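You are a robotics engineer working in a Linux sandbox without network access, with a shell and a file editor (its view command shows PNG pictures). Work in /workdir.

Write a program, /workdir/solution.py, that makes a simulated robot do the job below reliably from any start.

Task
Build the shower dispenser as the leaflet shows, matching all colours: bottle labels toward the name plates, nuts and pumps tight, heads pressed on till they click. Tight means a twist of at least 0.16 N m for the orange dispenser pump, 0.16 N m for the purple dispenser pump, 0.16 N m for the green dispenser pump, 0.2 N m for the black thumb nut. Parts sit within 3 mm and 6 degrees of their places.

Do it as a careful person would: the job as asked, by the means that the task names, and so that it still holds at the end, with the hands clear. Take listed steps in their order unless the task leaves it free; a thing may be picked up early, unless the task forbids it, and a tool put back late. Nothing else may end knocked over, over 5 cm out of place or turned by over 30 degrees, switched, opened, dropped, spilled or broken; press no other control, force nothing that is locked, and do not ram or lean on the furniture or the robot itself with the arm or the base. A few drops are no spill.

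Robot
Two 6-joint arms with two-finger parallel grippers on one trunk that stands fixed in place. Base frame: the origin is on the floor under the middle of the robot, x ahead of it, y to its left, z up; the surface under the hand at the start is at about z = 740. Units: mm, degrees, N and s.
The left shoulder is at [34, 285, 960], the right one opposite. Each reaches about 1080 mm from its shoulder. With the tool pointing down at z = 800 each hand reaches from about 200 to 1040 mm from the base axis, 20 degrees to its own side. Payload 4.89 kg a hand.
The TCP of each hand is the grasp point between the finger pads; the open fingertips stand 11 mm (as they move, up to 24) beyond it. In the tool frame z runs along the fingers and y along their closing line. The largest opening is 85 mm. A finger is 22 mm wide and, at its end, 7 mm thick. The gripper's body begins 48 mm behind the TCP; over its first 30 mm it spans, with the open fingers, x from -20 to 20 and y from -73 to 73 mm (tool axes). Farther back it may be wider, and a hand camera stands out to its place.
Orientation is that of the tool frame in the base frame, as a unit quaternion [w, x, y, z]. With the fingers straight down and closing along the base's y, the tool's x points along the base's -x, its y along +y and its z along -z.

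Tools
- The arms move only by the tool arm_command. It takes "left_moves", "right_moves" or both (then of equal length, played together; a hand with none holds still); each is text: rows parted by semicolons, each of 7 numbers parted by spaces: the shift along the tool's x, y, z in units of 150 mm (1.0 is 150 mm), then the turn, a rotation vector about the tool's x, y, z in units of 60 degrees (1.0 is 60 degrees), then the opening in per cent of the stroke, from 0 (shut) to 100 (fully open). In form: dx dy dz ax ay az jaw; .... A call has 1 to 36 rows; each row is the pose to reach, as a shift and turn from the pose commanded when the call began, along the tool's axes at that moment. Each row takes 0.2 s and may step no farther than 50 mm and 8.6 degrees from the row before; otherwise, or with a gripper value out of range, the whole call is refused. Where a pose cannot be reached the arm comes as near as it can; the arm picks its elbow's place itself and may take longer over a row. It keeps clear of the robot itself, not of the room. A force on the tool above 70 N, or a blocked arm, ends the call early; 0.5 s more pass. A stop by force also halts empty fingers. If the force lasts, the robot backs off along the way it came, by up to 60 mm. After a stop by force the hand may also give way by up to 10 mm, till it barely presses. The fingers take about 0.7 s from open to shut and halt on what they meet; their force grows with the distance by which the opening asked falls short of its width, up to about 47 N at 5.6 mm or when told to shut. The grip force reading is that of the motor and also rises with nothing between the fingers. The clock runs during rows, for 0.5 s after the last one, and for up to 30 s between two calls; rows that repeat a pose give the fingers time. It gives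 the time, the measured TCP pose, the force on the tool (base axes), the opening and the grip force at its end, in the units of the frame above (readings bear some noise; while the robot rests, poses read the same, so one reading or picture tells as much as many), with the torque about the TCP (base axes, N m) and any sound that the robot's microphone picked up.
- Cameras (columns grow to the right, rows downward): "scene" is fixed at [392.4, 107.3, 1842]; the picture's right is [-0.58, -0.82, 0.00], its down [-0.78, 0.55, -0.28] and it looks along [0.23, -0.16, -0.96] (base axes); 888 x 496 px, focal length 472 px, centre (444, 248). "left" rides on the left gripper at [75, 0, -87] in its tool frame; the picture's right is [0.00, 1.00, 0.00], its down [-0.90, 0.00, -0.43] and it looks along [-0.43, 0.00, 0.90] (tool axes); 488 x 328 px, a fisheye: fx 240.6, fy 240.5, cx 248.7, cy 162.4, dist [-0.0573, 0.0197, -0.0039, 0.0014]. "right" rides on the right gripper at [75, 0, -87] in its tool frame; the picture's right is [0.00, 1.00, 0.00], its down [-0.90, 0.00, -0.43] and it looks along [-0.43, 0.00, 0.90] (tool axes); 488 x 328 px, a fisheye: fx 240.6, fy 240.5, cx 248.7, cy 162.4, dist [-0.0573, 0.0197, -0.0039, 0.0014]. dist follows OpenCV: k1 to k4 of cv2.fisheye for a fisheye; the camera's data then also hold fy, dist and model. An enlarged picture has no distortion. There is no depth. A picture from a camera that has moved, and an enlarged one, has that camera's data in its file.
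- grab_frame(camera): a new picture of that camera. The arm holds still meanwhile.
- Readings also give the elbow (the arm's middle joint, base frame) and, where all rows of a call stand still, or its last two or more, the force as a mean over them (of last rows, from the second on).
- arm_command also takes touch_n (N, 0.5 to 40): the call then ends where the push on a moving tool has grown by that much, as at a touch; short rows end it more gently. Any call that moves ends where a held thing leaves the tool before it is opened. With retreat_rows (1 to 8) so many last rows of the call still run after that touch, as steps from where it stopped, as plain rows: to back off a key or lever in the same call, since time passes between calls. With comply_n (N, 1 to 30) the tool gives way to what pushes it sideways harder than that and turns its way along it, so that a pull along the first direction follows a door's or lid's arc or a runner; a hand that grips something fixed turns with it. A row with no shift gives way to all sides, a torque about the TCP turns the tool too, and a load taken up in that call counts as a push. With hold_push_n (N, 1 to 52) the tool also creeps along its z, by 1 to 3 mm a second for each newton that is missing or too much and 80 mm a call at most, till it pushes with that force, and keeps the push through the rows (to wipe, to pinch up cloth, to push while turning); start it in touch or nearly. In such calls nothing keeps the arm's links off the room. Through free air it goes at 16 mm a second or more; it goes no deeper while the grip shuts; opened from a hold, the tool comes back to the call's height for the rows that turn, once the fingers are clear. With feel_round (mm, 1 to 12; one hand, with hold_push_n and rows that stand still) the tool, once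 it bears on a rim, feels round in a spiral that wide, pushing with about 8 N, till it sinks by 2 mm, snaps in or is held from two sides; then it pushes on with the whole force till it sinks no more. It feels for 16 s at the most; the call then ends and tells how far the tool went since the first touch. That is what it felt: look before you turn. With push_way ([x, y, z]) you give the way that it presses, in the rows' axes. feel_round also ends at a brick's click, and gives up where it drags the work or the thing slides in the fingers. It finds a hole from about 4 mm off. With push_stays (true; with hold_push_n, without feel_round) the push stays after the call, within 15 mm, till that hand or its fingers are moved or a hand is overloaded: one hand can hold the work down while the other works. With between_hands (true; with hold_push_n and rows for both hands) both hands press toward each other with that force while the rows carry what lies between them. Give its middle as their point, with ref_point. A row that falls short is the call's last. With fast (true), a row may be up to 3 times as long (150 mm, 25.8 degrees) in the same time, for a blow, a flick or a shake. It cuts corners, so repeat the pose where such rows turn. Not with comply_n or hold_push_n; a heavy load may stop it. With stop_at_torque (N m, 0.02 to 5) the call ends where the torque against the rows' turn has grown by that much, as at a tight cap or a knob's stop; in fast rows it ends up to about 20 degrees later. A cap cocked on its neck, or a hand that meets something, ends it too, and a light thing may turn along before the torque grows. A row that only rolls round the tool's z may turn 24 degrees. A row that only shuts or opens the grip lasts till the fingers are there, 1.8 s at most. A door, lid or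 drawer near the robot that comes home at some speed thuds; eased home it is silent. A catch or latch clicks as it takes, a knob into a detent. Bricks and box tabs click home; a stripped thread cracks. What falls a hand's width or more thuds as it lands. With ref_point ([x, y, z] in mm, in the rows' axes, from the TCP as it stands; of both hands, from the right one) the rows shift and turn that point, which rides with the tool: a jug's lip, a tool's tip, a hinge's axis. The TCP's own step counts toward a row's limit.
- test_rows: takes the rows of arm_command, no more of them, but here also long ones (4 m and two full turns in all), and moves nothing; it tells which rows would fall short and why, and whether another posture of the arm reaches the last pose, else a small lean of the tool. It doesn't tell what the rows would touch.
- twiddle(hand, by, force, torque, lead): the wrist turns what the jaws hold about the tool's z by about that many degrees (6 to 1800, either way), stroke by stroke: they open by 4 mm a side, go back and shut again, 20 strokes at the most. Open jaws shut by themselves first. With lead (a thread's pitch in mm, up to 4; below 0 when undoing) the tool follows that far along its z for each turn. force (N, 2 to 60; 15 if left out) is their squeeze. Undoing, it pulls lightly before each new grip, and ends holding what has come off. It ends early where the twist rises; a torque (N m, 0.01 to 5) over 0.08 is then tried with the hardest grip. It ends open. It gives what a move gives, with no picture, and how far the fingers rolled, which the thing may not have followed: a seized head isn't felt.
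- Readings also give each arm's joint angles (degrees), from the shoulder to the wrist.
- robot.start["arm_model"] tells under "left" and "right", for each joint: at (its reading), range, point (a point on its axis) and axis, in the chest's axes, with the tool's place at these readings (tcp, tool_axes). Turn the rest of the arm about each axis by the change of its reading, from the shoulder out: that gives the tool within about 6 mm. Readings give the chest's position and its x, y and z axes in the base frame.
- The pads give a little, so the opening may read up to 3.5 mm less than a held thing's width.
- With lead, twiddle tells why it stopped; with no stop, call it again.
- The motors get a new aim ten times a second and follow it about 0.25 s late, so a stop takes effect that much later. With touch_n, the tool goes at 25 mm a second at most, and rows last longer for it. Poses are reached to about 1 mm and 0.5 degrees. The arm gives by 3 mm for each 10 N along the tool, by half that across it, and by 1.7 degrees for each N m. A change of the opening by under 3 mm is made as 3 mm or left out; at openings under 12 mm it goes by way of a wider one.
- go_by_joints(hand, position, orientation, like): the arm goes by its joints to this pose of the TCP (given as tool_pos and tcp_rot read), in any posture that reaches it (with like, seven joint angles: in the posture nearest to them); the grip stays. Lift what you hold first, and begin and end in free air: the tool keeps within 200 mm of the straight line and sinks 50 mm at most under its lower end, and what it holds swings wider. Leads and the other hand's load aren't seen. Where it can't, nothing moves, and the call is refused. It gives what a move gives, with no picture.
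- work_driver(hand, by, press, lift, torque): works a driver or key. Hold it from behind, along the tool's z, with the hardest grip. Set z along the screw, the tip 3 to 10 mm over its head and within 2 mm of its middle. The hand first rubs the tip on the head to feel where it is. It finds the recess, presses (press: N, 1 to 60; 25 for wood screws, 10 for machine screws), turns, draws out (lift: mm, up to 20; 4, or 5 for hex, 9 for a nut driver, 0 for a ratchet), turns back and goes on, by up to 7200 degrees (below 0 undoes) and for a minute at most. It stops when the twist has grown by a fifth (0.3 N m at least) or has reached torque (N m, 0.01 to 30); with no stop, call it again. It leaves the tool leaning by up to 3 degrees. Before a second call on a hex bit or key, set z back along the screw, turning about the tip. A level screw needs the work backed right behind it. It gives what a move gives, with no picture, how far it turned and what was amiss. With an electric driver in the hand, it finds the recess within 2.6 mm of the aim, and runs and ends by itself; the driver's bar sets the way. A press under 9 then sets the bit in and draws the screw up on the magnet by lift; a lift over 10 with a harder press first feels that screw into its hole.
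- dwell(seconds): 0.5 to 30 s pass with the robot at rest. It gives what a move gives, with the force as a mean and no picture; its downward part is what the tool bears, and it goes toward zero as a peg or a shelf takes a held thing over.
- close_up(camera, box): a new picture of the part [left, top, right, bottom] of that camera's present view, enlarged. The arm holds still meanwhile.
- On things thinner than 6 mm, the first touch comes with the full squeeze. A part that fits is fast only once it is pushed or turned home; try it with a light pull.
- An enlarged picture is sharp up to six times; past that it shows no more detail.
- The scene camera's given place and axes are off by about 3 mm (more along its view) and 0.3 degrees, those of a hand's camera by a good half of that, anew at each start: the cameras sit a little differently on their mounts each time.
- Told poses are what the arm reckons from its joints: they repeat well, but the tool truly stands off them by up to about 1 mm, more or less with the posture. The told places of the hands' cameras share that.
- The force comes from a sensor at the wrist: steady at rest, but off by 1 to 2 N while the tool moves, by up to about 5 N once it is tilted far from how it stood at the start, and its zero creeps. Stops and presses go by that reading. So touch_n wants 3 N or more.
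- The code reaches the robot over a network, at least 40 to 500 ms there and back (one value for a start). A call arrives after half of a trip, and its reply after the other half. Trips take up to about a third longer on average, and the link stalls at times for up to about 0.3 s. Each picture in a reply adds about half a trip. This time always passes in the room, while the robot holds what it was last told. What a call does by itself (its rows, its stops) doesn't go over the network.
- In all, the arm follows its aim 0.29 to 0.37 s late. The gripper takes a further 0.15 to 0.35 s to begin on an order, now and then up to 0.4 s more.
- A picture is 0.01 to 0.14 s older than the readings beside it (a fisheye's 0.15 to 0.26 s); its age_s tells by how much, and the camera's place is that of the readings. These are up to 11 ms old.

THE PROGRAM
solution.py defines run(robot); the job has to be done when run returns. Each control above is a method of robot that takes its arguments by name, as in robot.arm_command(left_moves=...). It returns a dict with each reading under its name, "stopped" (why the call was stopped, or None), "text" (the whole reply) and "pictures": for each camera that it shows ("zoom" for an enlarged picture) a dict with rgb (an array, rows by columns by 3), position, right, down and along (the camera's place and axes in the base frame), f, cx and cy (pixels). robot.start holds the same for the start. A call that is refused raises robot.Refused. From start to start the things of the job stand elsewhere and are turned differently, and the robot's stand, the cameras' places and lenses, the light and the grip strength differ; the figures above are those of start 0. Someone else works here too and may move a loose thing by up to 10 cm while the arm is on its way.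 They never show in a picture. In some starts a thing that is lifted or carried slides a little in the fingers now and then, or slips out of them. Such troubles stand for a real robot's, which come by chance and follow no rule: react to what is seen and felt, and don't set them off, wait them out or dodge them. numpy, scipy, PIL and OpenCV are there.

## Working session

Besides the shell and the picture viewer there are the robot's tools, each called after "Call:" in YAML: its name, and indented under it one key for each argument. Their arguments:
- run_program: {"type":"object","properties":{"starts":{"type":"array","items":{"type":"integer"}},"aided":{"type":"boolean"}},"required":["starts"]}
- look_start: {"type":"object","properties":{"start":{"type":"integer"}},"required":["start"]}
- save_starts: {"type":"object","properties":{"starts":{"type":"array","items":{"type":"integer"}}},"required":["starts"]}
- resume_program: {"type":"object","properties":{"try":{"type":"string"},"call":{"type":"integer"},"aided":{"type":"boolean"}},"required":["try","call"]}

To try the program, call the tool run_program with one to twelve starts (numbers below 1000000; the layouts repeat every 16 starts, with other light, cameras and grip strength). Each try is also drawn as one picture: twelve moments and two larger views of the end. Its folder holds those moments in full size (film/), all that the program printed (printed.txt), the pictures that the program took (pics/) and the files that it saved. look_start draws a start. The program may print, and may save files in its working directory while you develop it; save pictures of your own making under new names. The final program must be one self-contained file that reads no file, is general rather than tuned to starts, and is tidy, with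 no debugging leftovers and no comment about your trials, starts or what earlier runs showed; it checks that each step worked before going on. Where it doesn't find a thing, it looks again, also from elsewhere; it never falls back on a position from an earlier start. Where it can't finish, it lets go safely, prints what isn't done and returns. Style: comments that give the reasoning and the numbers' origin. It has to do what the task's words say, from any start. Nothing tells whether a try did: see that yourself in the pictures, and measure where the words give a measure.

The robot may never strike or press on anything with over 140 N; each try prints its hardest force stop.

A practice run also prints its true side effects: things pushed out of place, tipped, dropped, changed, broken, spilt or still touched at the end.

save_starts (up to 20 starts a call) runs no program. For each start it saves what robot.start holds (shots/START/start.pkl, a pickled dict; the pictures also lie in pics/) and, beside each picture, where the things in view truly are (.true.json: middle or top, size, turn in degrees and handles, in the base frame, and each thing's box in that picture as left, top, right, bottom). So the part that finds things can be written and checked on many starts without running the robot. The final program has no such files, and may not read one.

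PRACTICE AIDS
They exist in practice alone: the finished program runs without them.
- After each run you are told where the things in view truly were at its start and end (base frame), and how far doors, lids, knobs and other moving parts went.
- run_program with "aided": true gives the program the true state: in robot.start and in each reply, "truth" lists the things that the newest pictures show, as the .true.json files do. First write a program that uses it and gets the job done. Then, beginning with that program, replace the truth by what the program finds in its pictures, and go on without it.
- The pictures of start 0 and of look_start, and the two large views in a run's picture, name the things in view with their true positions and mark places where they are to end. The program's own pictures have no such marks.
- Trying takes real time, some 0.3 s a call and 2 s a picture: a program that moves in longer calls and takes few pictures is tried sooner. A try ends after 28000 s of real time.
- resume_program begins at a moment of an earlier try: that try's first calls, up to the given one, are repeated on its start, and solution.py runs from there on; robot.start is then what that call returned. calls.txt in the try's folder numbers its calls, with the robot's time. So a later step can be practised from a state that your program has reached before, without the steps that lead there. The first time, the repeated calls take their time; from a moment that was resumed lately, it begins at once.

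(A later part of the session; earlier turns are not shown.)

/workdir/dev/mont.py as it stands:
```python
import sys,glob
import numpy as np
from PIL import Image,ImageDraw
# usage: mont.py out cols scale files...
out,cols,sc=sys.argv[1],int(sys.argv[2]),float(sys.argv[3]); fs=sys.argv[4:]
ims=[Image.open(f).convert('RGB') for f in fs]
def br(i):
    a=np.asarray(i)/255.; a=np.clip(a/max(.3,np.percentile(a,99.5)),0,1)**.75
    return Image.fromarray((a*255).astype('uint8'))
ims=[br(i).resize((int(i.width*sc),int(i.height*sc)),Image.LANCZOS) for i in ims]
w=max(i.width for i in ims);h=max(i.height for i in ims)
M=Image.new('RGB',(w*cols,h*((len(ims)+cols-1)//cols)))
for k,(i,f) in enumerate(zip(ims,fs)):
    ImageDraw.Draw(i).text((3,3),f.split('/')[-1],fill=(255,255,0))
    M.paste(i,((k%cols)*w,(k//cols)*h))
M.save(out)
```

```bash
mkdir -p /workdir/dev/src && cd /workdir/dev/src && cat > 00_head.py <<'E'
"""Builds the three-bottle shower dispenser of the leaflet.

Order of the leaflet: bottles, spacer tubes, lock bar, thumb nuts, pumps, heads.
Each part is found by fitting its shape to pictures of the hand cameras, gripped where the
hand has room, measured again in the fingers, fitted by touch and then checked.

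Units: mm, degrees, N, N m. A pose is a 4 x 4 matrix in the robot's base frame.
"""
import itertools

import cv2
import numpy as np
from scipy.spatial.transform import Rotation


class Trouble(Exception):
    """A step did not work out; whoever catches it looks again and retries."""


# ---------------------------------------------------------------------------------------------
# Poses
# ---------------------------------------------------------------------------------------------

X, Y, Z = np.eye(3)
DOWN = np.diag([-1.0, 1.0, -1.0])  # fingers down, closing along y, camera on the robot's side


def vec(*values):
    return np.array(values, float)


def norm(v):
    return float(np.linalg.norm(v))


def unit(v):
    return v / max(norm(v), 1e-9)


def wrap(angle, period=360.0):
    return (angle + period / 2) % period - period / 2


def turn(rotvec):
    """Rotation matrix of a rotation vector in degrees."""
    return cv2.Rodrigues(np.radians(np.asarray(rotvec, float)))[0]


def turn_of(R):
    """Rotation vector, in degrees, of a rotation matrix."""
    return np.degrees(Rotation.from_matrix(R).as_rotvec())


def swing(a, b):
    """The smallest turn (rotation vector) that takes the unit vector a to b."""
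    axis = np.cross(a, b)
    angle = np.degrees(np.arctan2(norm(axis), a @ b))
    return angle * (unit(axis) if norm(axis) > 1e-9 else X)


def pose(p=(0, 0, 0), R=None):
    T = np.eye(4)
    T[:3, 3] = p
    if R is not None:
        T[:3, :3] = R
    return T


def upright(p, yaw=0.0):
    return pose(p, turn(yaw * Z))


def inverse(T):
    return pose(-T[:3, :3].T @ T[:3, 3], T[:3, :3].T)


def apply(T, points):
    return np.asarray(points, float) @ T[:3, :3].T + T[:3, 3]


def shifted(T, by):
    return pose(T[:3, 3] + by, T[:3, :3])


def at_height(T, z):
    return shifted(T, (z - T[2, 3]) * Z)


def tilt_of(T):
    """Angle between a thing's own z and the vertical."""
    return float(np.degrees(np.arccos(np.clip(T[2, 2], -1, 1))))


def heading(v):
    return float(np.degrees(np.arctan2(v[1], v[0])))


def yaw_of(T):
    """Heading of a thing's own x once the thing is set upright the shortest way."""
    return heading(turn(swing(T[:3, 2], Z)) @ T[:3, 0])


def tool_down(p, yaw=0.0, lean=(0, 0, 0)):
    """A tool pose: fingers down, turned by yaw, then leant about a level rotation vector."""
    return pose(p, turn(lean) @ turn(yaw * Z) @ DOWN)


def yaw_and_lean(T):
    lean = swing(-Z, T[:3, 2])
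    return heading(-(turn(-lean) @ T[:3, 0])), lean


E
cat > 10_shapes.py <<'E'
# ---------------------------------------------------------------------------------------------
# Shapes. All sizes are measured on the kit, in pictures from known camera places.
# ---------------------------------------------------------------------------------------------

class Block:
    """A convex piece: a box whose upright edges are rounded (a cylinder, if fully so).

    bevel rounds off the (bottom, top) edges; it shows in pictures but is too small to count
    for collisions.
    """

    def __init__(self, x, y, z, radius=0.0, bevel=(0.0, 0.0)):
        self.centre = np.mean([x, y, z], axis=1)
        self.half = np.ptp(np.array([x, y, z], float), axis=1) / 2
        self.radius = radius
        steps = 1 if radius == 0 else 3 if radius < 3 else 8
        angles = np.radians([90 * (q + (i + 0.5) / steps) for q in range(4) for i in range(steps)])
        out = np.c_[np.cos(angles), np.sin(angles)]
        rim = self.centre[:2] + np.sign(out) * (self.half[:2] - radius) + out * radius
        rings = []
        for level, inward, size in ((min(z), 1, bevel[0]), (max(z), -1, bevel[1])):
            for a in np.radians([0, 45, 90] if size else [0]):
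                height = level + inward * size * (1 - np.sin(a))
                rings.append(np.c_[rim - out * size * (1 - np.cos(a)), np.full(len(rim), height)])
        self.points = np.vstack(rings)

    def distance(self, points):
        """Signed distance of points (in the owner's frame) from this piece."""
        d = np.abs(points - self.centre) - self.half
        side = d[:, :2] + self.radius
        side = np.hypot(*np.maximum(side, 0).T) + np.minimum(side.max(1), 0) - self.radius
        return (np.hypot(np.maximum(side, 0), np.maximum(d[:, 2], 0))
                + np.minimum(np.maximum(side, d[:, 2]), 0))


def about(middle, half):
    return middle - half, middle + half


def rod(diameter, z, at=(0, 0), bevel=(0.0, 0.0)):
    r = diameter / 2
    return Block(about(at[0], r), about(at[1], r), z, r, bevel)


# A part's frame: z along its axis, up when fitted; x toward its label or nozzle.
BOTTLE = [Block((-22, 22), (-22, 22), (0, 92), 2.5, (2.0, 2.0)), rod(22, (92, 120), bevel=(0, 1.0))]
SPACER = [rod(15, (0, 95))]
BAR = [Block((-20, 20), (-118, 118), (0, 8))]
NUT = [rod(25.7, (4, 14)), rod(18, (0, 4))]
PUMP = [rod(32.8, (0, 17)), rod(8, (17, 34), bevel=(0, 1.0)), rod(5, (-66, 0))]
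HEAD = [rod(21, (0, 19), bevel=(0, 2.0)), Block((9, 25), (-4, 4), (9, 16), 1.5)]

# The bracket's frame: origin under its middle, x away from the name plates, y along it.
BAY_Y = (58.0, 0.0, -58.0)
STUD_Y = (104.0, -104.0)
PLATE_TOP, STUD_TOP = 5.0, 121.0
BRACKET = ([Block((-30, 30), (-118, 118), (0, PLATE_TOP)),
            Block((-30, -23), (-87, 87), (PLATE_TOP, 22)),
            Block((23, 30), (-87, 87), (PLATE_TOP, 34))]
           + [rod(8, (PLATE_TOP, STUD_TOP), (0, y), (0, 1.2)) for y in STUD_Y])

# The parts board's frame: origin in the middle of its top, axes as the bracket's.
BOARD_HALF, BOARD_THICK = vec(165, 390), 9.0
BRACKET_AT, BAR_AT = vec(45, 0, 0), vec(-95, 0, 12)
PEGS_AT = (vec(0, 230, 0), vec(0, 310, 0))
RACK_SEATS = [vec(110, y, 76) for y in (-214, -280, -346)]
BOARD_PLATE = Block(about(0, BOARD_HALF[0]), about(0, BOARD_HALF[1]), (-BOARD_THICK, 0))
RACK = ([Block(about(110, 22), about(-280, 98), (68, 76))]
        + [Block(about(110, 22), about(y, 5), (0, 68)) for y in (-187, -373)])
STOPS = ([Block(about(45 + x, 6), about(y, 15), (0, 6)) for x in (-37, 37) for y in (-99, 99)]
         + [Block(about(45, 20), about(y, 6), (0, 6)) for y in (-125, 125)]
         + [Block(about(-95, 25), about(y, 5), (0, 12)) for y in (-81, 81)]
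         + [rod(8, (0, 14), at[:2]) for at in PEGS_AT])
TABLE = [Block((-1500, 1500), (-1500, 1500), (-BOARD_THICK - 50, -BOARD_THICK))]


# The gripper, in its tool frame. The sizes are those of the robot's description.
CAMERA = pose((75, 0, -87), np.array([[0, 1, 0], [-0.9026, 0, -0.4305], [-0.4305, 0, 0.9026]]).T)
FULL_OPEN = 85.0


def tip_reach(opening):
    """How far the fingertips stand beyond the TCP: 11 mm open, 24 mm nearly shut.

    The fingers swing on 57 mm links, which stand straight at an opening of 11 mm.
    """
    return np.sqrt(57.4 ** 2 - (opening / 2 - 5.5) ** 2) - 32.9


def finger_blocks(opening):
    """Both fingers: tip, upper half of the pad and the links up to the gripper's body."""
    tip, y = tip_reach(opening), opening / 2
    blocks = []
    for s in (1, -1):
        blocks += [Block((-11, 11), (s * y, s * (y + 8)), (tip - 16, tip)),
                   Block((-11, 11), (s * y, s * (y + 14)), (tip - 38, tip - 16)),
                   Block((-19, 19), (s * min(y + 3, 25), s * (y + 33)), (-48, tip - 38))]
    return blocks


HAND_BODY = [Block((-20, 20), (-73, 73), (-78, -48)), rod(80, (-150, -78)),
             Block((55, 98), (-22, 22), (-118, -72)), Block((35, 75), (-12, 12), (-135, -100))]


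def skin(blocks, spacing):
    """Points spread over the blocks, to test them against obstacles."""
    points = []
    for b in blocks:
        axes = [np.linspace(c - h, c + h, int(2 * h / spacing) + 2) for c, h in zip(b.centre, b.half)]
        grid = np.stack(np.meshgrid(*axes), -1).reshape(-1, 3)
        depth = b.distance(grid)
        points += [grid[(depth > -0.7 * spacing) & (depth < 0.01)], b.points]
    return np.vstack(points)


class Thing:
    """Something with a shape and a pose."""

    def __init__(self, blocks, T, kind=None, colour=None):
        self.blocks, self.T, self.kind, self.colour = blocks, T, kind, colour

    @property
    def points(self):
        return apply(self.T, np.vstack([b.points for b in self.blocks]))

    @property
    def middle(self):
        return apply(self.T, self.blocks[0].centre)

    def distance(self, points):
        local = apply(inverse(self.T), points)
        return np.min([b.distance(local) for b in self.blocks], axis=0)


def clearance(points, things):
    return min(float(thing.distance(points).min()) for thing in things)


E
cat > 20_arm.py <<'E'
# ---------------------------------------------------------------------------------------------
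# Arms
# ---------------------------------------------------------------------------------------------

class Arm:
    """One arm: its kinematics, and moves given as poses in the base frame."""

    # Link lengths, read off arm_model: upper arm, forearm, sideways offset of the wrist,
    # wrist link, and from the wrist's crossing point to the TCP.
    UPPER, FORE, OFFSET, WRIST, HAND = 425.0, 392.0, 127.0, 100.0, 242.0
    ROLL_LIMIT = 168.0  # the last joint stops at 175

    def __init__(self, robot, side):
        self.robot, self.side = robot, side
        self.sign = 1 if side == "left" else -1
        model = robot.start["arm_model"][side]
        self.shoulder = vec(*robot.start["chest position"]) + model["point"][0]
        self.ranges = np.array(model["range"], float)
        self.lens = robot.start["pictures"][side]
        self.mount_error = np.eye(4)
        self.heard = ""
        self.read(robot.start)
        self.aim = self.T.copy()
        self.jaw = min(self.width, FULL_OPEN)

    def read(self, reply):
        w, x, y, z = reply[self.side + "_tcp_rot"]
        self.T = pose(reply[self.side + "_tool_pos"], Rotation.from_quat([x, y, z, w]).as_matrix())
        self.width = reply[self.side + "_gripper_width"]
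        self.force = vec(*reply[self.side + "_ft_force"])
        self.torque = vec(*reply[self.side + "_ft_torque"])
        self.stopped, self.text = reply["stopped"], reply["text"]
        self.heard += "".join(line for line in self.text.split("\n") if line.startswith("heard"))

    def solve(self, T):
        """Inverse kinematics, elbow up. Gives (roll, link points with radii), or None."""
        z = T[:3, 2]
        crossing = T[:3, 3] - self.HAND * z
        reach = crossing - self.shoulder
        if norm(reach[:2]) < 2 * self.OFFSET:
            return None
        bearing = np.radians(heading(reach)) + self.sign * np.arcsin(self.OFFSET / norm(reach[:2]))
        ahead = vec(np.cos(bearing), np.sin(bearing), 0)
        left = vec(-ahead[1], ahead[0], 0)
        if abs(z @ left) > 0.9:  # the wrist's singularity
            return None
        link = unit(np.cross(z, left))
        wrist = crossing - self.WRIST * link + self.sign * self.OFFSET * left
        span = wrist - self.shoulder
        cosine = (span @ span - self.UPPER ** 2 - self.FORE ** 2) / (2 * self.UPPER * self.FORE)
        if abs(cosine) > 0.96:  # nearly stretched or folded
            return None
        bend = np.arccos(cosine)
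        upper = (np.arctan2(span @ ahead, span[2])
                 - np.arctan2(self.FORE * np.sin(bend), self.UPPER + self.FORE * cosine))
        pitch = np.degrees(upper + bend - np.arctan2(link @ ahead, link[2])) + 90
        for joint, angle in ((1, np.degrees(upper)), (3, np.degrees(bend)), (4, pitch)):
            if not self.ranges[joint, 0] + 4 < angle < self.ranges[joint, 1] - 4:
                return None
        roll = np.degrees(np.arctan2(T[:3, 1] @ link, -T[:3, 0] @ link))
        elbow = self.shoulder + self.UPPER * (np.sin(upper) * ahead + np.cos(upper) * Z)
        corner = crossing - self.WRIST * link
        balls = [crossing + 70 * z, crossing, crossing - 25 * z, corner, corner - 25 * link,
                 *np.linspace(wrist, elbow, 5)]
        return -roll, np.array(balls)

    def reaches(self, T):
        solution = self.solve(T)
        return solution is not None and abs(solution[0]) < self.ROLL_LIMIT

    def line(self, start, end, step, angle):
        """Poses along a straight line; the hand turns the way that its last joint allows."""
        (yaw0, lean0), (yaw1, lean1) = yaw_and_lean(start), yaw_and_lean(end)
        shift, short = end[:3, 3] - start[:3, 3], wrap(yaw1 - yaw0)
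        for spin in (short, short - np.copysign(360, short)):
            count = int(max(norm(shift) / step, np.hypot(spin, norm(lean1 - lean0)) / angle)) + 1
            poses = [tool_down(start[:3, 3] + f * shift, yaw0 + f * spin, lean0 + f * (lean1 - lean0))
                     for f in np.arange(count + 1) / count]
            solutions = [self.solve(T) for T in poses]
            if any(s is None for s in solutions):
                continue
            rolls = np.unwrap([s[0] for s in solutions], period=360)
            if np.abs(rolls[1:]).max() < max(self.ROLL_LIMIT + 4, abs(rolls[0]) + 1):
                return poses[1:]
        raise Trouble(f"the {self.side} arm cannot go that way")

    def play(self, rows, **options):
        """Plays rows of (pose, opening). True if they all ran."""
        rows = list(rows)
        while rows:
            back, lines = inverse(self.aim), []
            for T, jaw in rows[:36]:
                step = back @ T
                rotvec = turn_of(step[:3, :3])
                if norm(rotvec) > 172:  # a rotation vector flips at half a turn
                    break
                numbers = [*step[:3, 3] / 150, *rotvec / 60, np.clip(100 * jaw / FULL_OPEN, 0, 100)]
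                lines.append(" ".join(f"{n:.5f}" for n in numbers))
            try:
                self.read(self.robot.arm_command(**{self.side + "_moves": ";".join(lines)}, **options))
            except self.robot.Refused as refusal:
                raise Trouble(f"a move was refused: {refusal}")
            (self.aim, self.jaw), rows = rows[len(lines) - 1], rows[len(lines):]
            if self.stopped or "hold_push_n" in options:
                self.aim = self.T.copy()
                return not self.stopped
        return True

    def move(self, *goals, jaw=None, step=45.0, brisk=False, rest=1, **options):
        """Goes through the goals in straight lines, pausing at each so as not to cut corners.

        brisk is for the empty hand high over the table: rows twice as long.
        """
        jaw = self.jaw if jaw is None else jaw
        rows, here = [], self.aim
        for goal in goals:
            poses = self.line(here, goal, *((90.0, 20.0) if brisk else (step, 8.0)))
            rows += [(T, jaw) for T in poses + [goal] * rest]
            here = goal
        if brisk:
            options["fast"] = True
        return self.play(rows, **options)

    def go(self, *goals, **options):
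        """A move through free air, which has to arrive."""
        if not self.move(*goals, **options):
            raise Trouble(f"the {self.side} arm was stopped: {self.stopped}")
        off = inverse(self.aim) @ self.T
        if norm(off[:3, 3]) > 4 or norm(turn_of(off[:3, :3])) > 2.5:
            self.aim = self.T.copy()
            raise Trouble(f"the {self.side} arm did not arrive")

    def set_jaw(self, opening):
        """A row that only works the grip lasts till the fingers are there."""
        self.play([(self.aim, opening)] * 2)


E
cat > 30_view.py <<'E'
# ---------------------------------------------------------------------------------------------
# Pictures
# ---------------------------------------------------------------------------------------------

def zoom_box(arm, points):
    """The part of a hand camera's fisheye picture that holds these points."""
    local = apply(inverse(arm.T @ CAMERA), points)
    lens = arm.lens
    K = np.array([[lens["f"], 0, lens["cx"]], [0, lens["fy"], lens["cy"]], [0, 0, 1]])
    uv = cv2.fisheye.distortPoints((local[:, :2] / np.maximum(local[:, 2:], 1))[None], K,
                                   np.asarray(lens["dist"], float))[0]
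    size = vec(*lens["rgb"].shape[1::-1]) - 1
    middle = np.clip((uv.min(0) + uv.max(0)) / 2, 30, size - 30)
    half = np.maximum(np.ptp(uv, axis=0) / 2, 30)
    return [int(n) for n in (*np.maximum(middle - half, 0), *np.minimum(middle + half, size))]


E
cd .. ; cat > build.sh <<'E'
#!/bin/bash
# build.sh [extra dev files]: the sources, then whatever overrides them for an experiment
cd /workdir/dev; cat src/*.py "$@" > ../solution.py; python3 -m py_compile ../solution.py && wc -l ../solution.py
E
chmod +x build.sh
python3 - <<'E'
import json
out={}
for s in range(16):
    d={}
    for c in ('scene','left','right'):
        for t in json.load(open(f'/workdir/shots/{s}/pics/000_{c}.true.json'))['things']:
            d[(t['name'],tuple(t['centre']))]=t
    out[s]=list(d.values())
json.dump(out,open('/workdir/dev/truth0.json','w'))
E
cat > e5.py <<'E'
import time
def run(robot):
    t0=time.time()
    arms={s:Arm(robot,s) for s in('left','right')}
    truth={}
    def note(r):
        for t in r.get('truth',[]): truth[(t['name'],round(t['centre'][0]/20),round(t['centre'][1]/20))]=t
    note(robot.start)
    n=[0]
    def shot(arm,pts,tag):
        r=robot.close_up(camera=arm.side,box=zoom_box(arm,pts)); note(r)
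        log.append((tag,arm.side,arm.T.copy(),arm.aim.copy(),arm.width,r['pictures']['zoom'],r.get('truth')))
    log=[]
    def ball(p,r): return p+r*np.vstack([np.eye(3),-np.eye(3)])
    def park(a): a.go(at_height(a.aim,max(a.aim[2,3],1050)),tool_down((420,600*a.sign,1100)),brisk=True)
    for a in arms.values(): park(a)
    r=robot.grab_frame(camera='scene'); note(r); log.append(('scene',None,None,None,None,r['pictures']['scene'],r.get('truth')))
    B=vec(*[t for t in truth.values() if 'board' in t['name']][0]['centre'][:2],749)
    for a in arms.values():
        s=a.sign
        for y in (380,150):
            a.go(tool_down((B[0]-10,B[1]+s*y,1100),0,(0,12,0)),brisk=True,rest=2)
            shot(a,np.array([B+[x,s*y+dy,0] for x in(-240,280) for dy in(-230,0,230)]),'survey')
        for yaw,dx,dy in ((0,-130,0),(90,-30,-40),(-90,-30,40),(0,-20,0)):
            a.go(tool_down((B[0]+dx,B[1]+dy,960),yaw),brisk=True,rest=2)
            shot(a,np.array([B+[x,y,z] for x,z in((-125,20),(85,0),(45,121)) for y in(-130,130)]),'calib')
        for t in list(truth.values()):
            nm=t['name']; c=vec(*t['centre'])
            if not any(k in nm for k in('bottle','nut','head')): continue
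            if ('bottle' in nm or (c[1]>B[1] and 'nut' in nm))!=(s>0): continue
            for dx,dy in ((-60,110),(-10,-110)):
                try: a.go(tool_down((min(c[0]+dx,B[0]+170),c[1]+dy,960 if 'bottle' in nm else 930)),brisk=True,rest=2)
                except Trouble as e: print(e); continue
                shot(a,ball(c,95 if 'bottle' in nm else 45),nm)
        park(a)
    import pickle; pickle.dump((log,list(truth.values())),open('log.pkl','wb'))
    print(time.time()-t0)
E
./build.sh e5.py; python3 - <<'E'
import sys,pickle; sys.path.insert(0,'/workdir')
from solution import *
class R: pass
for s in (0,3,8):
    r=R(); r.start=pickle.load(open(f'/workdir/shots/{s}/start.pkl','rb'))
    for side in('left','right'):
        a=Arm(r,side); so=a.solve(a.T); print(so[0],r.start[side+'_joint angles'],so[1][-1].round(),r.start[side+'_elbow'], a.solve(tool_down(a.T[:3,3],30))[0])
E
```

```text
441 ../solution.py
11.782497057669849 [11.0, 1.8, 0.0, 97.2, 99.0, 90.0, 11.0] [  75.  417. 1385.] [72.0, 411.0, 1385.1] 41.78249705766984
5.170133112517085 [-6.0, -1.8, 0.0, 98.4, 96.6, 90.0, -6.0] [  49. -419. 1385.] [47.0, -412.1, 1385.1] 35.170133112517085
-18.157216625973582 [-18.9, 12.7, 0.0, 95.5, 108.1, 90.0, -18.9] [ 150.  450. 1374.] [150.0, 442.9, 1374.9] 11.842783374026412
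-20.032946877269005 [19.3, 12.8, 0.0, 95.2, 107.9, 89.9, 19.4] [ 149. -387. 1374.] [146.0, -382.0, 1374.9] 9.921245165168273
-15.276550782789645 [-16.0, 4.1, 0.0, 92.9, 97.0, 90.0, -16.0] [  91.  428. 1384.] [90.9, 422.0, 1384.0] 14.723449217210351
-12.554824323275641 [11.9, 17.4, 0.0, 84.4, 101.8, 89.9, 11.9] [ 186. -392. 1365.] [183.1, -386.9, 1365.0] 17.401022258829826
```

```bash
cd /workdir/dev; sed -i 's/425.0, 392.0, 127.0/425.0, 392.0, 134.0/' src/20_arm.py; ./build.sh e5.py
```

```text
441 ../solution.py
```

Call:
run_program:
  starts: [0,5,9,13]
  aided: true

```text
start 0: the program crashed; ended at 2 s after 1 calls; force stops 0; side effects: none; picture: runs/007_start0/film.png
truly, at the start (base frame, mm): orange dispenser bottle middle [531.0, 77.0, 809.0], turned 67.0 degrees; purple dispenser bottle middle [601.0, 291.0, 809.0], turned 132.0 degrees; green dispenser bottle middle [471.0, 197.0, 809.0], turned -111.0 degrees; dispenser spacer tube middle [635.0, 220.0, 796.0], turned -90.0 degrees; dispenser spacer tube middle [635.0, 140.0, 796.0], turned -90.0 degrees; dispenser lock bar middle [540.0, -90.0, 765.0], turned -90.0 degrees; orange dispenser pump middle [745.0, -370.0, 809.0], turned -90.0 degrees; orange pump head middle [744.0, -524.0, 749.0], turned -120.0 degrees; purple dispenser pump middle [745.0, -436.0, 809.0], turned -90.0 degrees; green dispenser pump middle [745.0, -304.0, 809.0], turned -90.0 degrees; green pump head middle [610.0, -344.0, 758.0], turned -95.0 degrees; black thumb nut middle [463.0, 23.0, 752.0], turned 31.0 degrees; black thumb nut middle [544.0, -446.0, 756.0], turned 134.0 degrees; dispenser parts board middle [635.0, -90.0, 782.0], turned -90.0 degrees; dispenser bracket middle [680.0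, -90.0, 809.0], turned -90.0 degrees
truly, at the end (base frame, mm): orange dispenser bottle middle [531.0, 77.0, 809.0], turned 67.0 degrees; purple dispenser bottle middle [601.0, 291.0, 809.0], turned 132.0 degrees; green dispenser bottle middle [471.0, 197.0, 809.0], turned -111.0 degrees; dispenser spacer tube middle [635.0, 220.0, 796.0], turned -90.0 degrees; dispenser spacer tube middle [635.0, 140.0, 796.0], turned -90.0 degrees; dispenser lock bar middle [540.0, -90.0, 765.0], turned -90.0 degrees; orange dispenser pump middle [745.0, -370.0, 809.0], turned -90.0 degrees; orange pump head middle [744.0, -524.0, 749.0], turned -120.0 degrees; purple dispenser pump middle [745.0, -436.0, 809.0], turned -90.0 degrees; green dispenser pump middle [745.0, -304.0, 809.0], turned -90.0 degrees; green pump head middle [610.0, -344.0, 758.0], turned -95.0 degrees; black thumb nut middle [463.0, 23.0, 752.0], turned 31.0 degrees; black thumb nut middle [544.0, -446.0, 756.0], turned 134.0 degrees; dispenser parts board middle [635.0, -90.0, 782.0], turned -90.0 degrees; dispenser bracket middle [680.0, -90.0, 809.0], turned -90.0 degrees
Traceback (most recent call last):
  File "solution.py", line 420, in run
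    for a in arms.values(): park(a)
                            ~~~~^^^
  File "solution.py", line 419, in park
    def park(a): a.go(at_height(a.aim,max(a.aim[2,3],1050)),tool_down((420,600*a.sign,1100)),brisk=True)
                 ~~~~^^^^^^^^^^^^^^^^^^^^^^^^^^^^^^^^^^^^^^^^^^^^^^^^^^^^^^^^^^^^^^^^^^^^^^^^^^^^^^^^^^^
  File "solution.py", line 377, in go
    raise Trouble(f"the {self.side} arm was stopped: {self.stopped}")
<run_path>.Trouble: the left arm was stopped: stopped in row 8 (left hand): the arm was blocked (forearm on something outside); the commanded pose is now the measured one

start 5: the program ran to its end; ended at 73 s after 63 calls; force stops 0; side effects: none; picture: runs/007_start5/film.png
truly, at the start (base frame, mm): orange dispenser bottle middle [629.0, 196.0, 809.0], turned -172.0 degrees; purple dispenser bottle middle [655.0, 339.0, 809.0], turned 52.0 degrees; green dispenser bottle middle [791.0, 281.0, 809.0], turned 116.0 degrees; dispenser spacer tube middle [735.0, 320.0, 796.0], turned -90.0 degrees; dispenser spacer tube middle [735.0, 240.0, 796.0], turned -90.0 degrees; dispenser lock bar middle [640.0, 10.0, 765.0], turned -90.0 degrees; orange dispenser pump middle [845.0, -270.0, 809.0], turned -90.0 degrees; orange pump head middle [704.0, -330.0, 758.0], turned -90.0 degrees; purple dispenser pump middle [845.0, -336.0, 809.0], turned -90.0 degrees; purple pump head middle [566.0, -41.0, 749.0], turned 60.0 degrees; green dispenser pump middle [845.0, -204.0, 809.0], turned -90.0 degrees; green pump head middle [631.0, -236.0, 758.0], turned 140.0 degrees; black thumb nut middle [555.0, 282.0, 752.0], turned -83.0 degrees; black thumb nut middle [653.0, -319.0, 756.0], turned -81.0 degrees; dispenser parts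 board middle [735.0, 10.0, 782.0], turned -90.0 degrees; dispenser bracket middle [780.0, 10.0, 809.0], turned -90.0 degrees
truly, at the end (base frame, mm): orange dispenser bottle middle [629.0, 196.0, 809.0], turned -172.0 degrees; purple dispenser bottle middle [655.0, 339.0, 809.0], turned 52.0 degrees; green dispenser bottle middle [791.0, 281.0, 809.0], turned 116.0 degrees; dispenser spacer tube middle [735.0, 320.0, 796.0], turned -90.0 degrees; dispenser spacer tube middle [735.0, 240.0, 796.0], turned -90.0 degrees; dispenser lock bar middle [640.0, 10.0, 765.0], turned -90.0 degrees; orange dispenser pump middle [845.0, -270.0, 809.0], turned -90.0 degrees; orange pump head middle [704.0, -330.0, 758.0], turned -90.0 degrees; purple dispenser pump middle [845.0, -336.0, 809.0], turned -90.0 degrees; purple pump head middle [566.0, -41.0, 749.0], turned 60.0 degrees; green dispenser pump middle [845.0, -204.0, 809.0], turned -90.0 degrees; green pump head middle [631.0, -236.0, 758.0], turned 140.0 degrees; black thumb nut middle [555.0, 282.0, 752.0], turned -83.0 degrees; black thumb nut middle [653.0, -319.0, 756.0], turned -81.0 degrees
73.02181220054626

start 9: the program crashed; ended at 2 s after 1 calls; force stops 0; side effects: none; picture: runs/007_start9/film.png
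truly, at the start (base frame, mm): orange dispenser bottle middle [532.0, 141.0, 809.0], turned 9.0 degrees; purple dispenser bottle middle [817.0, 312.0, 762.0], turned 42.0 degrees; green dispenser bottle middle [502.0, 241.0, 809.0], turned 99.0 degrees; dispenser spacer tube middle [585.0, 270.0, 796.0], turned -90.0 degrees; dispenser spacer tube middle [585.0, 190.0, 796.0], turned -90.0 degrees; dispenser lock bar middle [490.0, -40.0, 765.0], turned -90.0 degrees; orange dispenser pump middle [695.0, -320.0, 809.0], turned -90.0 degrees; orange pump head middle [588.0, -422.0, 758.0], turned -111.0 degrees; purple dispenser pump middle [695.0, -386.0, 809.0], turned -90.0 degrees; purple pump head middle [404.0, -137.0, 749.0], turned -111.0 degrees; green dispenser pump middle [695.0, -254.0, 809.0], turned -90.0 degrees; green pump head middle [489.0, -296.0, 758.0], turned 37.0 degrees; black thumb nut middle [434.0, 164.0, 756.0], turned 9.0 degrees; black thumb nut middle [482.0, -349.0, 756.0], turned -117.0 degrees; dispenser parts board middle [585.0, -40.0, 782.0], turned -90.0 degrees; dispenser bracket middle [630.0, -40.0, 809.0], turned -90.0 degrees
truly, at the end (base frame, mm): orange dispenser bottle middle [532.0, 141.0, 809.0], turned 9.0 degrees; purple dispenser bottle middle [817.0, 312.0, 762.0], turned 42.0 degrees; green dispenser bottle middle [502.0, 241.0, 809.0], turned 99.0 degrees; dispenser spacer tube middle [585.0, 270.0, 796.0], turned -90.0 degrees; dispenser spacer tube middle [585.0, 190.0, 796.0], turned -90.0 degrees; dispenser lock bar middle [490.0, -40.0, 765.0], turned -90.0 degrees; orange dispenser pump middle [695.0, -320.0, 809.0], turned -90.0 degrees; orange pump head middle [588.0, -422.0, 758.0], turned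 -111.0 degrees; purple dispenser pump middle [695.0, -386.0, 809.0], turned -90.0 degrees; purple pump head middle [404.0, -137.0, 749.0], turned -111.0 degrees; green dispenser pump middle [695.0, -254.0, 809.0], turned -90.0 degrees; green pump head middle [489.0, -296.0, 758.0], turned 37.0 degrees; black thumb nut middle [434.0, 164.0, 756.0], turned 9.0 degrees; black thumb nut middle [482.0, -349.0, 756.0], turned -117.0 degrees; dispenser parts board middle [585.0, -40.0, 782.0], turned -90.0 degrees; dispenser bracket middle [630.0, -40.0, 809.0], turned -90.0 degrees
Traceback (most recent call last):
  File "solution.py", line 420, in run
    for a in arms.values(): park(a)
                            ~~~~^^^
  File "solution.py", line 419, in park
    def park(a): a.go(at_height(a.aim,max(a.aim[2,3],1050)),tool_down((420,600*a.sign,1100)),brisk=True)
                 ~~~~^^^^^^^^^^^^^^^^^^^^^^^^^^^^^^^^^^^^^^^^^^^^^^^^^^^^^^^^^^^^^^^^^^^^^^^^^^^^^^^^^^^
  File "solution.py", line 377, in go
    raise Trouble(f"the {self.side} arm was stopped: {self.stopped}")
<run_path>.Trouble: the left arm was stopped: stopped in row 7 (left hand): the arm was blocked; the commanded pose is now the measured one

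start 13: the program crashed; ended at 3 s after 1 calls; force stops 0; side effects: none; picture: runs/007_start13/film.png
truly, at the start (base frame, mm): orange dispenser bottle middle [880.0, 132.0, 809.0], turned 35.0 degrees; purple dispenser bottle middle [841.0, 323.0, 809.0], turned 11.0 degrees; green dispenser bottle middle [605.0, 237.0, 809.0], turned 76.0 degrees; dispenser spacer tube middle [735.0, 270.0, 796.0], turned -90.0 degrees; dispenser spacer tube middle [735.0, 190.0, 796.0], turned -90.0 degrees; dispenser lock bar middle [640.0, -40.0, 765.0], turned -90.0 degrees; orange dispenser pump middle [845.0, -320.0, 809.0], turned -90.0 degrees; orange pump head middle [845.0, -480.0, 749.0], turned -47.0 degrees; purple dispenser pump middle [845.0, -386.0, 809.0], turned -90.0 degrees; purple pump head middle [582.0, -156.0, 758.0], turned 134.0 degrees; green dispenser pump middle [845.0, -254.0, 809.0], turned -90.0 degrees; green pump head middle [779.0, -440.0, 749.0], turned 3.0 degrees; black thumb nut middle [666.0, 294.0, 756.0], turned -25.0 degrees; black thumb nut middle [636.0, -370.0, 756.0], turned -48.0 degrees; dispenser parts board middle [735.0, -40.0, 782.0], turned -90.0 degrees; dispenser bracket middle [780.0, -40.0, 809.0], turned -90.0 degrees
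truly, at the end (base frame, mm): orange dispenser bottle middle [880.0, 132.0, 809.0], turned 35.0 degrees; purple dispenser bottle middle [841.0, 323.0, 809.0], turned 11.0 degrees; green dispenser bottle middle [605.0, 237.0, 809.0], turned 76.0 degrees; dispenser spacer tube middle [735.0, 270.0, 796.0], turned -90.0 degrees; dispenser spacer tube middle [735.0, 190.0, 796.0], turned -90.0 degrees; dispenser lock bar middle [640.0, -40.0, 765.0], turned -90.0 degrees; orange dispenser pump middle [845.0, -320.0, 809.0], turned -90.0 degrees; orange pump head middle [845.0, -480.0, 749.0], turned -47.0 degrees; purple dispenser pump middle [845.0, -386.0, 809.0], turned -90.0 degrees; purple pump head middle [582.0, -156.0, 758.0], turned 134.0 degrees; green dispenser pump middle [845.0, -254.0, 809.0], turned -90.0 degrees; green pump head middle [779.0, -440.0, 749.0], turned 3.0 degrees; black thumb nut middle [666.0, 294.0, 756.0], turned -25.0 degrees; black thumb nut middle [636.0, -370.0, 756.0], turned -48.0 degrees; dispenser parts board middle [735.0, -40.0, 782.0], turned -90.0 degrees; dispenser bracket middle [780.0, -40.0, 809.0], turned -90.0 degrees
Traceback (most recent call last):
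  File "solution.py", line 420, in run
    for a in arms.values(): park(a)
                            ~~~~^^^
  File "solution.py", line 419, in park
    def park(a): a.go(at_height(a.aim,max(a.aim[2,3],1050)),tool_down((420,600*a.sign,1100)),brisk=True)
                 ~~~~^^^^^^^^^^^^^^^^^^^^^^^^^^^^^^^^^^^^^^^^^^^^^^^^^^^^^^^^^^^^^^^^^^^^^^^^^^^^^^^^^^^
  File "solution.py", line 377, in go
    raise Trouble(f"the {self.side} arm was stopped: {self.stopped}")
<run_path>.Trouble: the left arm was stopped: stopped in row 8 (left hand): the arm was blocked (forearm on something outside); the commanded pose is now the measured one
```

```bash
cd /workdir; ls runs/ runs/007*; cat runs/007*/calls.txt | head -20 | tr '\n' ';'
```

```text
runs/:
002_start0
003_start0
004_start0
005_start0
006_start0
007_start0
007_start13
007_start5
007_start9

runs/007_start0:
calls.txt
film
film.png
pics
printed.txt
solution.py

runs/007_start13:
calls.txt
film
film.png
pics
printed.txt
solution.py

runs/007_start5:
calls.txt
film
film.png
log.pkl
pics
printed.txt
solution.py

runs/007_start9:
calls.txt
film
film.png
pics
printed.txt
solution.py
1 2.1 s arm_command;1 2.5 s arm_command;1 2.2 s arm_command;2 4.5 s arm_command;3 4.7 s grab_frame;4 6.9 s arm_command;5 7.0 s close_up;6 8.8 s arm_command;7 8.8 s close_up;8 10.7 s arm_command;9 10.8 s close_up;10 13.0 s arm_command;11 13.1 s close_up;12 15.7 s arm_command;13 17.1 s arm_command;14 17.2 s close_up;15 19.4 s arm_command;16 19.5 s close_up;17 21.5 s arm_command;18 21.6 s close_up;
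```

```bash
cd /workdir; python3 dev/mont.py /tmp/a.png 2 .9 runs/007_start0/film/11* runs/007_start9/film/11* runs/007_start13/film/11* runs/007_start5/film/01*; ls runs/007_start0/film runs/007_start0/pics | tr '\n' ' '; cat runs/007_start0/pics/001*json | head -c 600
```

```text
runs/007_start0/film: 00_0s.png 01_0s.png 02_0s.png 03_0s.png 04_0s.png 05_0s.png 06_2s.png 07_2s.png 08_2s.png 09_2s.png 10_2s.png 11_2s.png  runs/007_start0/pics: 000_left.json 000_left.png 000_right.json 000_right.png 000_scene.json 000_scene.png cat: 'runs/007_start0/pics/001*json': No such file or directory
```

View /tmp/a.png

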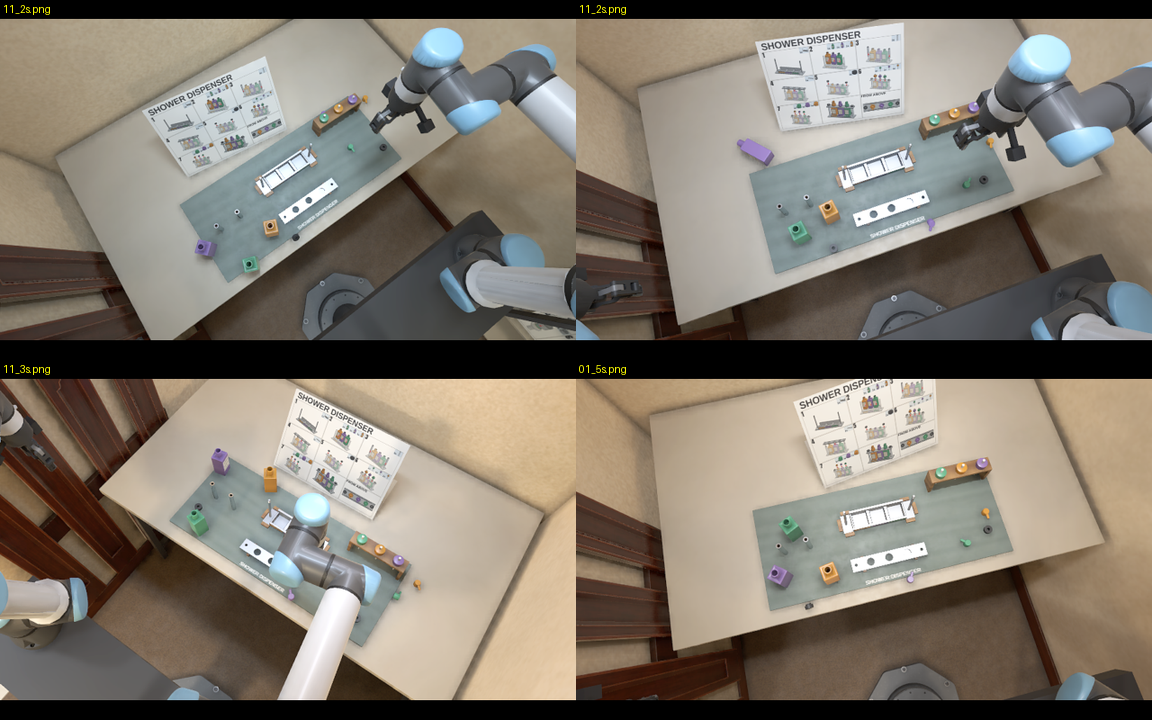

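```bash
cd /workdir; cat > /tmp/r.py <<'E'
import pickle,json,numpy as np,cv2
T=json.load(open('dev/truth0.json'))
def rect(c,z,B):
    xs=B[0]+800-np.arange(280)*6.; ys=B[1]+1100-np.arange(367)*6.
    P=np.stack(np.broadcast_arrays(xs[:,None],ys[None],z),-1)-c['position']
    Q=P@np.array([c['right'],c['down'],c['along']]).T
    im=cv2.remap(c['rgb'],(c['cx']+c['f']*Q[...,0]/Q[...,2]).astype('f4'),(c['cy']+c['f']*Q[...,1]/Q[...,2]).astype('f4'),cv2.INTER_LINEAR)
    im=((im/255.)**.6*255).astype('u1')
    for y in (600,800,-600,-800): cv2.line(im,(int((1100-y)/6),0),(int((1100-y)/6),279),(0,255,0),1)
    for x in (200,400,-200): cv2.line(im,(0,int((800-x)/6)),(366,int((800-x)/6)),(0,255,255),1)
    return im
rows=[]
for ss in ((0,3,5,6),(9,10,13,15)):
  for z in (740,0):
    r=[]
    for s in ss:
        B=[t for t in T[str(s)] if 'board' in t['name']][0]['centre']
        r.append(rect(pickle.load(open(f'shots/{s}/start.pkl','rb'))['pictures']['scene'],z,B))
    rows.append(np.hstack(r))
cv2.imwrite('/tmp/a.png',np.vstack(rows)[...,::-1])
E
python3 /tmp/r.py
```

```text
(no output)
```

View /tmp/a.png

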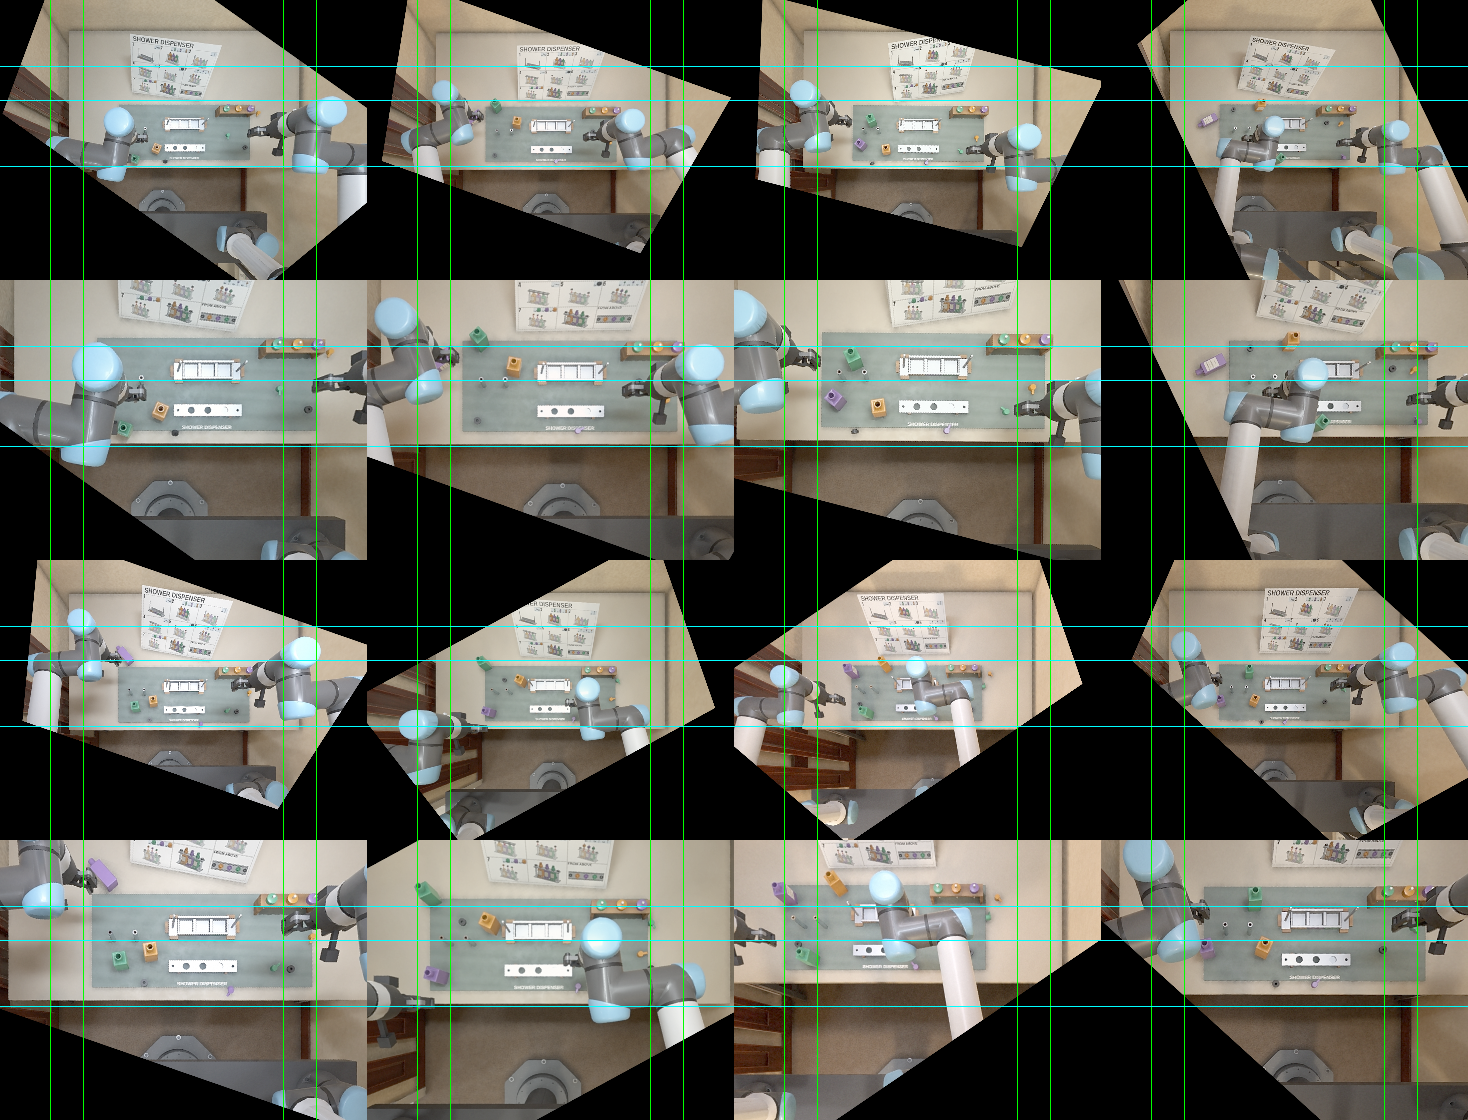

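```bash
cd /workdir/dev; python3 - <<'E'
s=open('e5.py').read()
s=s.replace("tool_down((420,600*a.sign,1100))","tool_down((340,BY+380*a.sign,1100))").replace("    for a in arms.values(): park(a)\n","    BY=[t for t in truth.values() if 'board' in t['name']][0]['centre'][1]\n    for a in arms.values(): park(a)\n")
s=s.replace("c[1]+dy,960","np.clip(c[1]+dy,BY-490,BY+490),960")
s=s.replace("    print(time.time()-t0)","    print(t0,time.time()-t0)")
open('e5.py','w').write(s)
E
./build.sh e5.py
```

```text
442 ../solution.py
```

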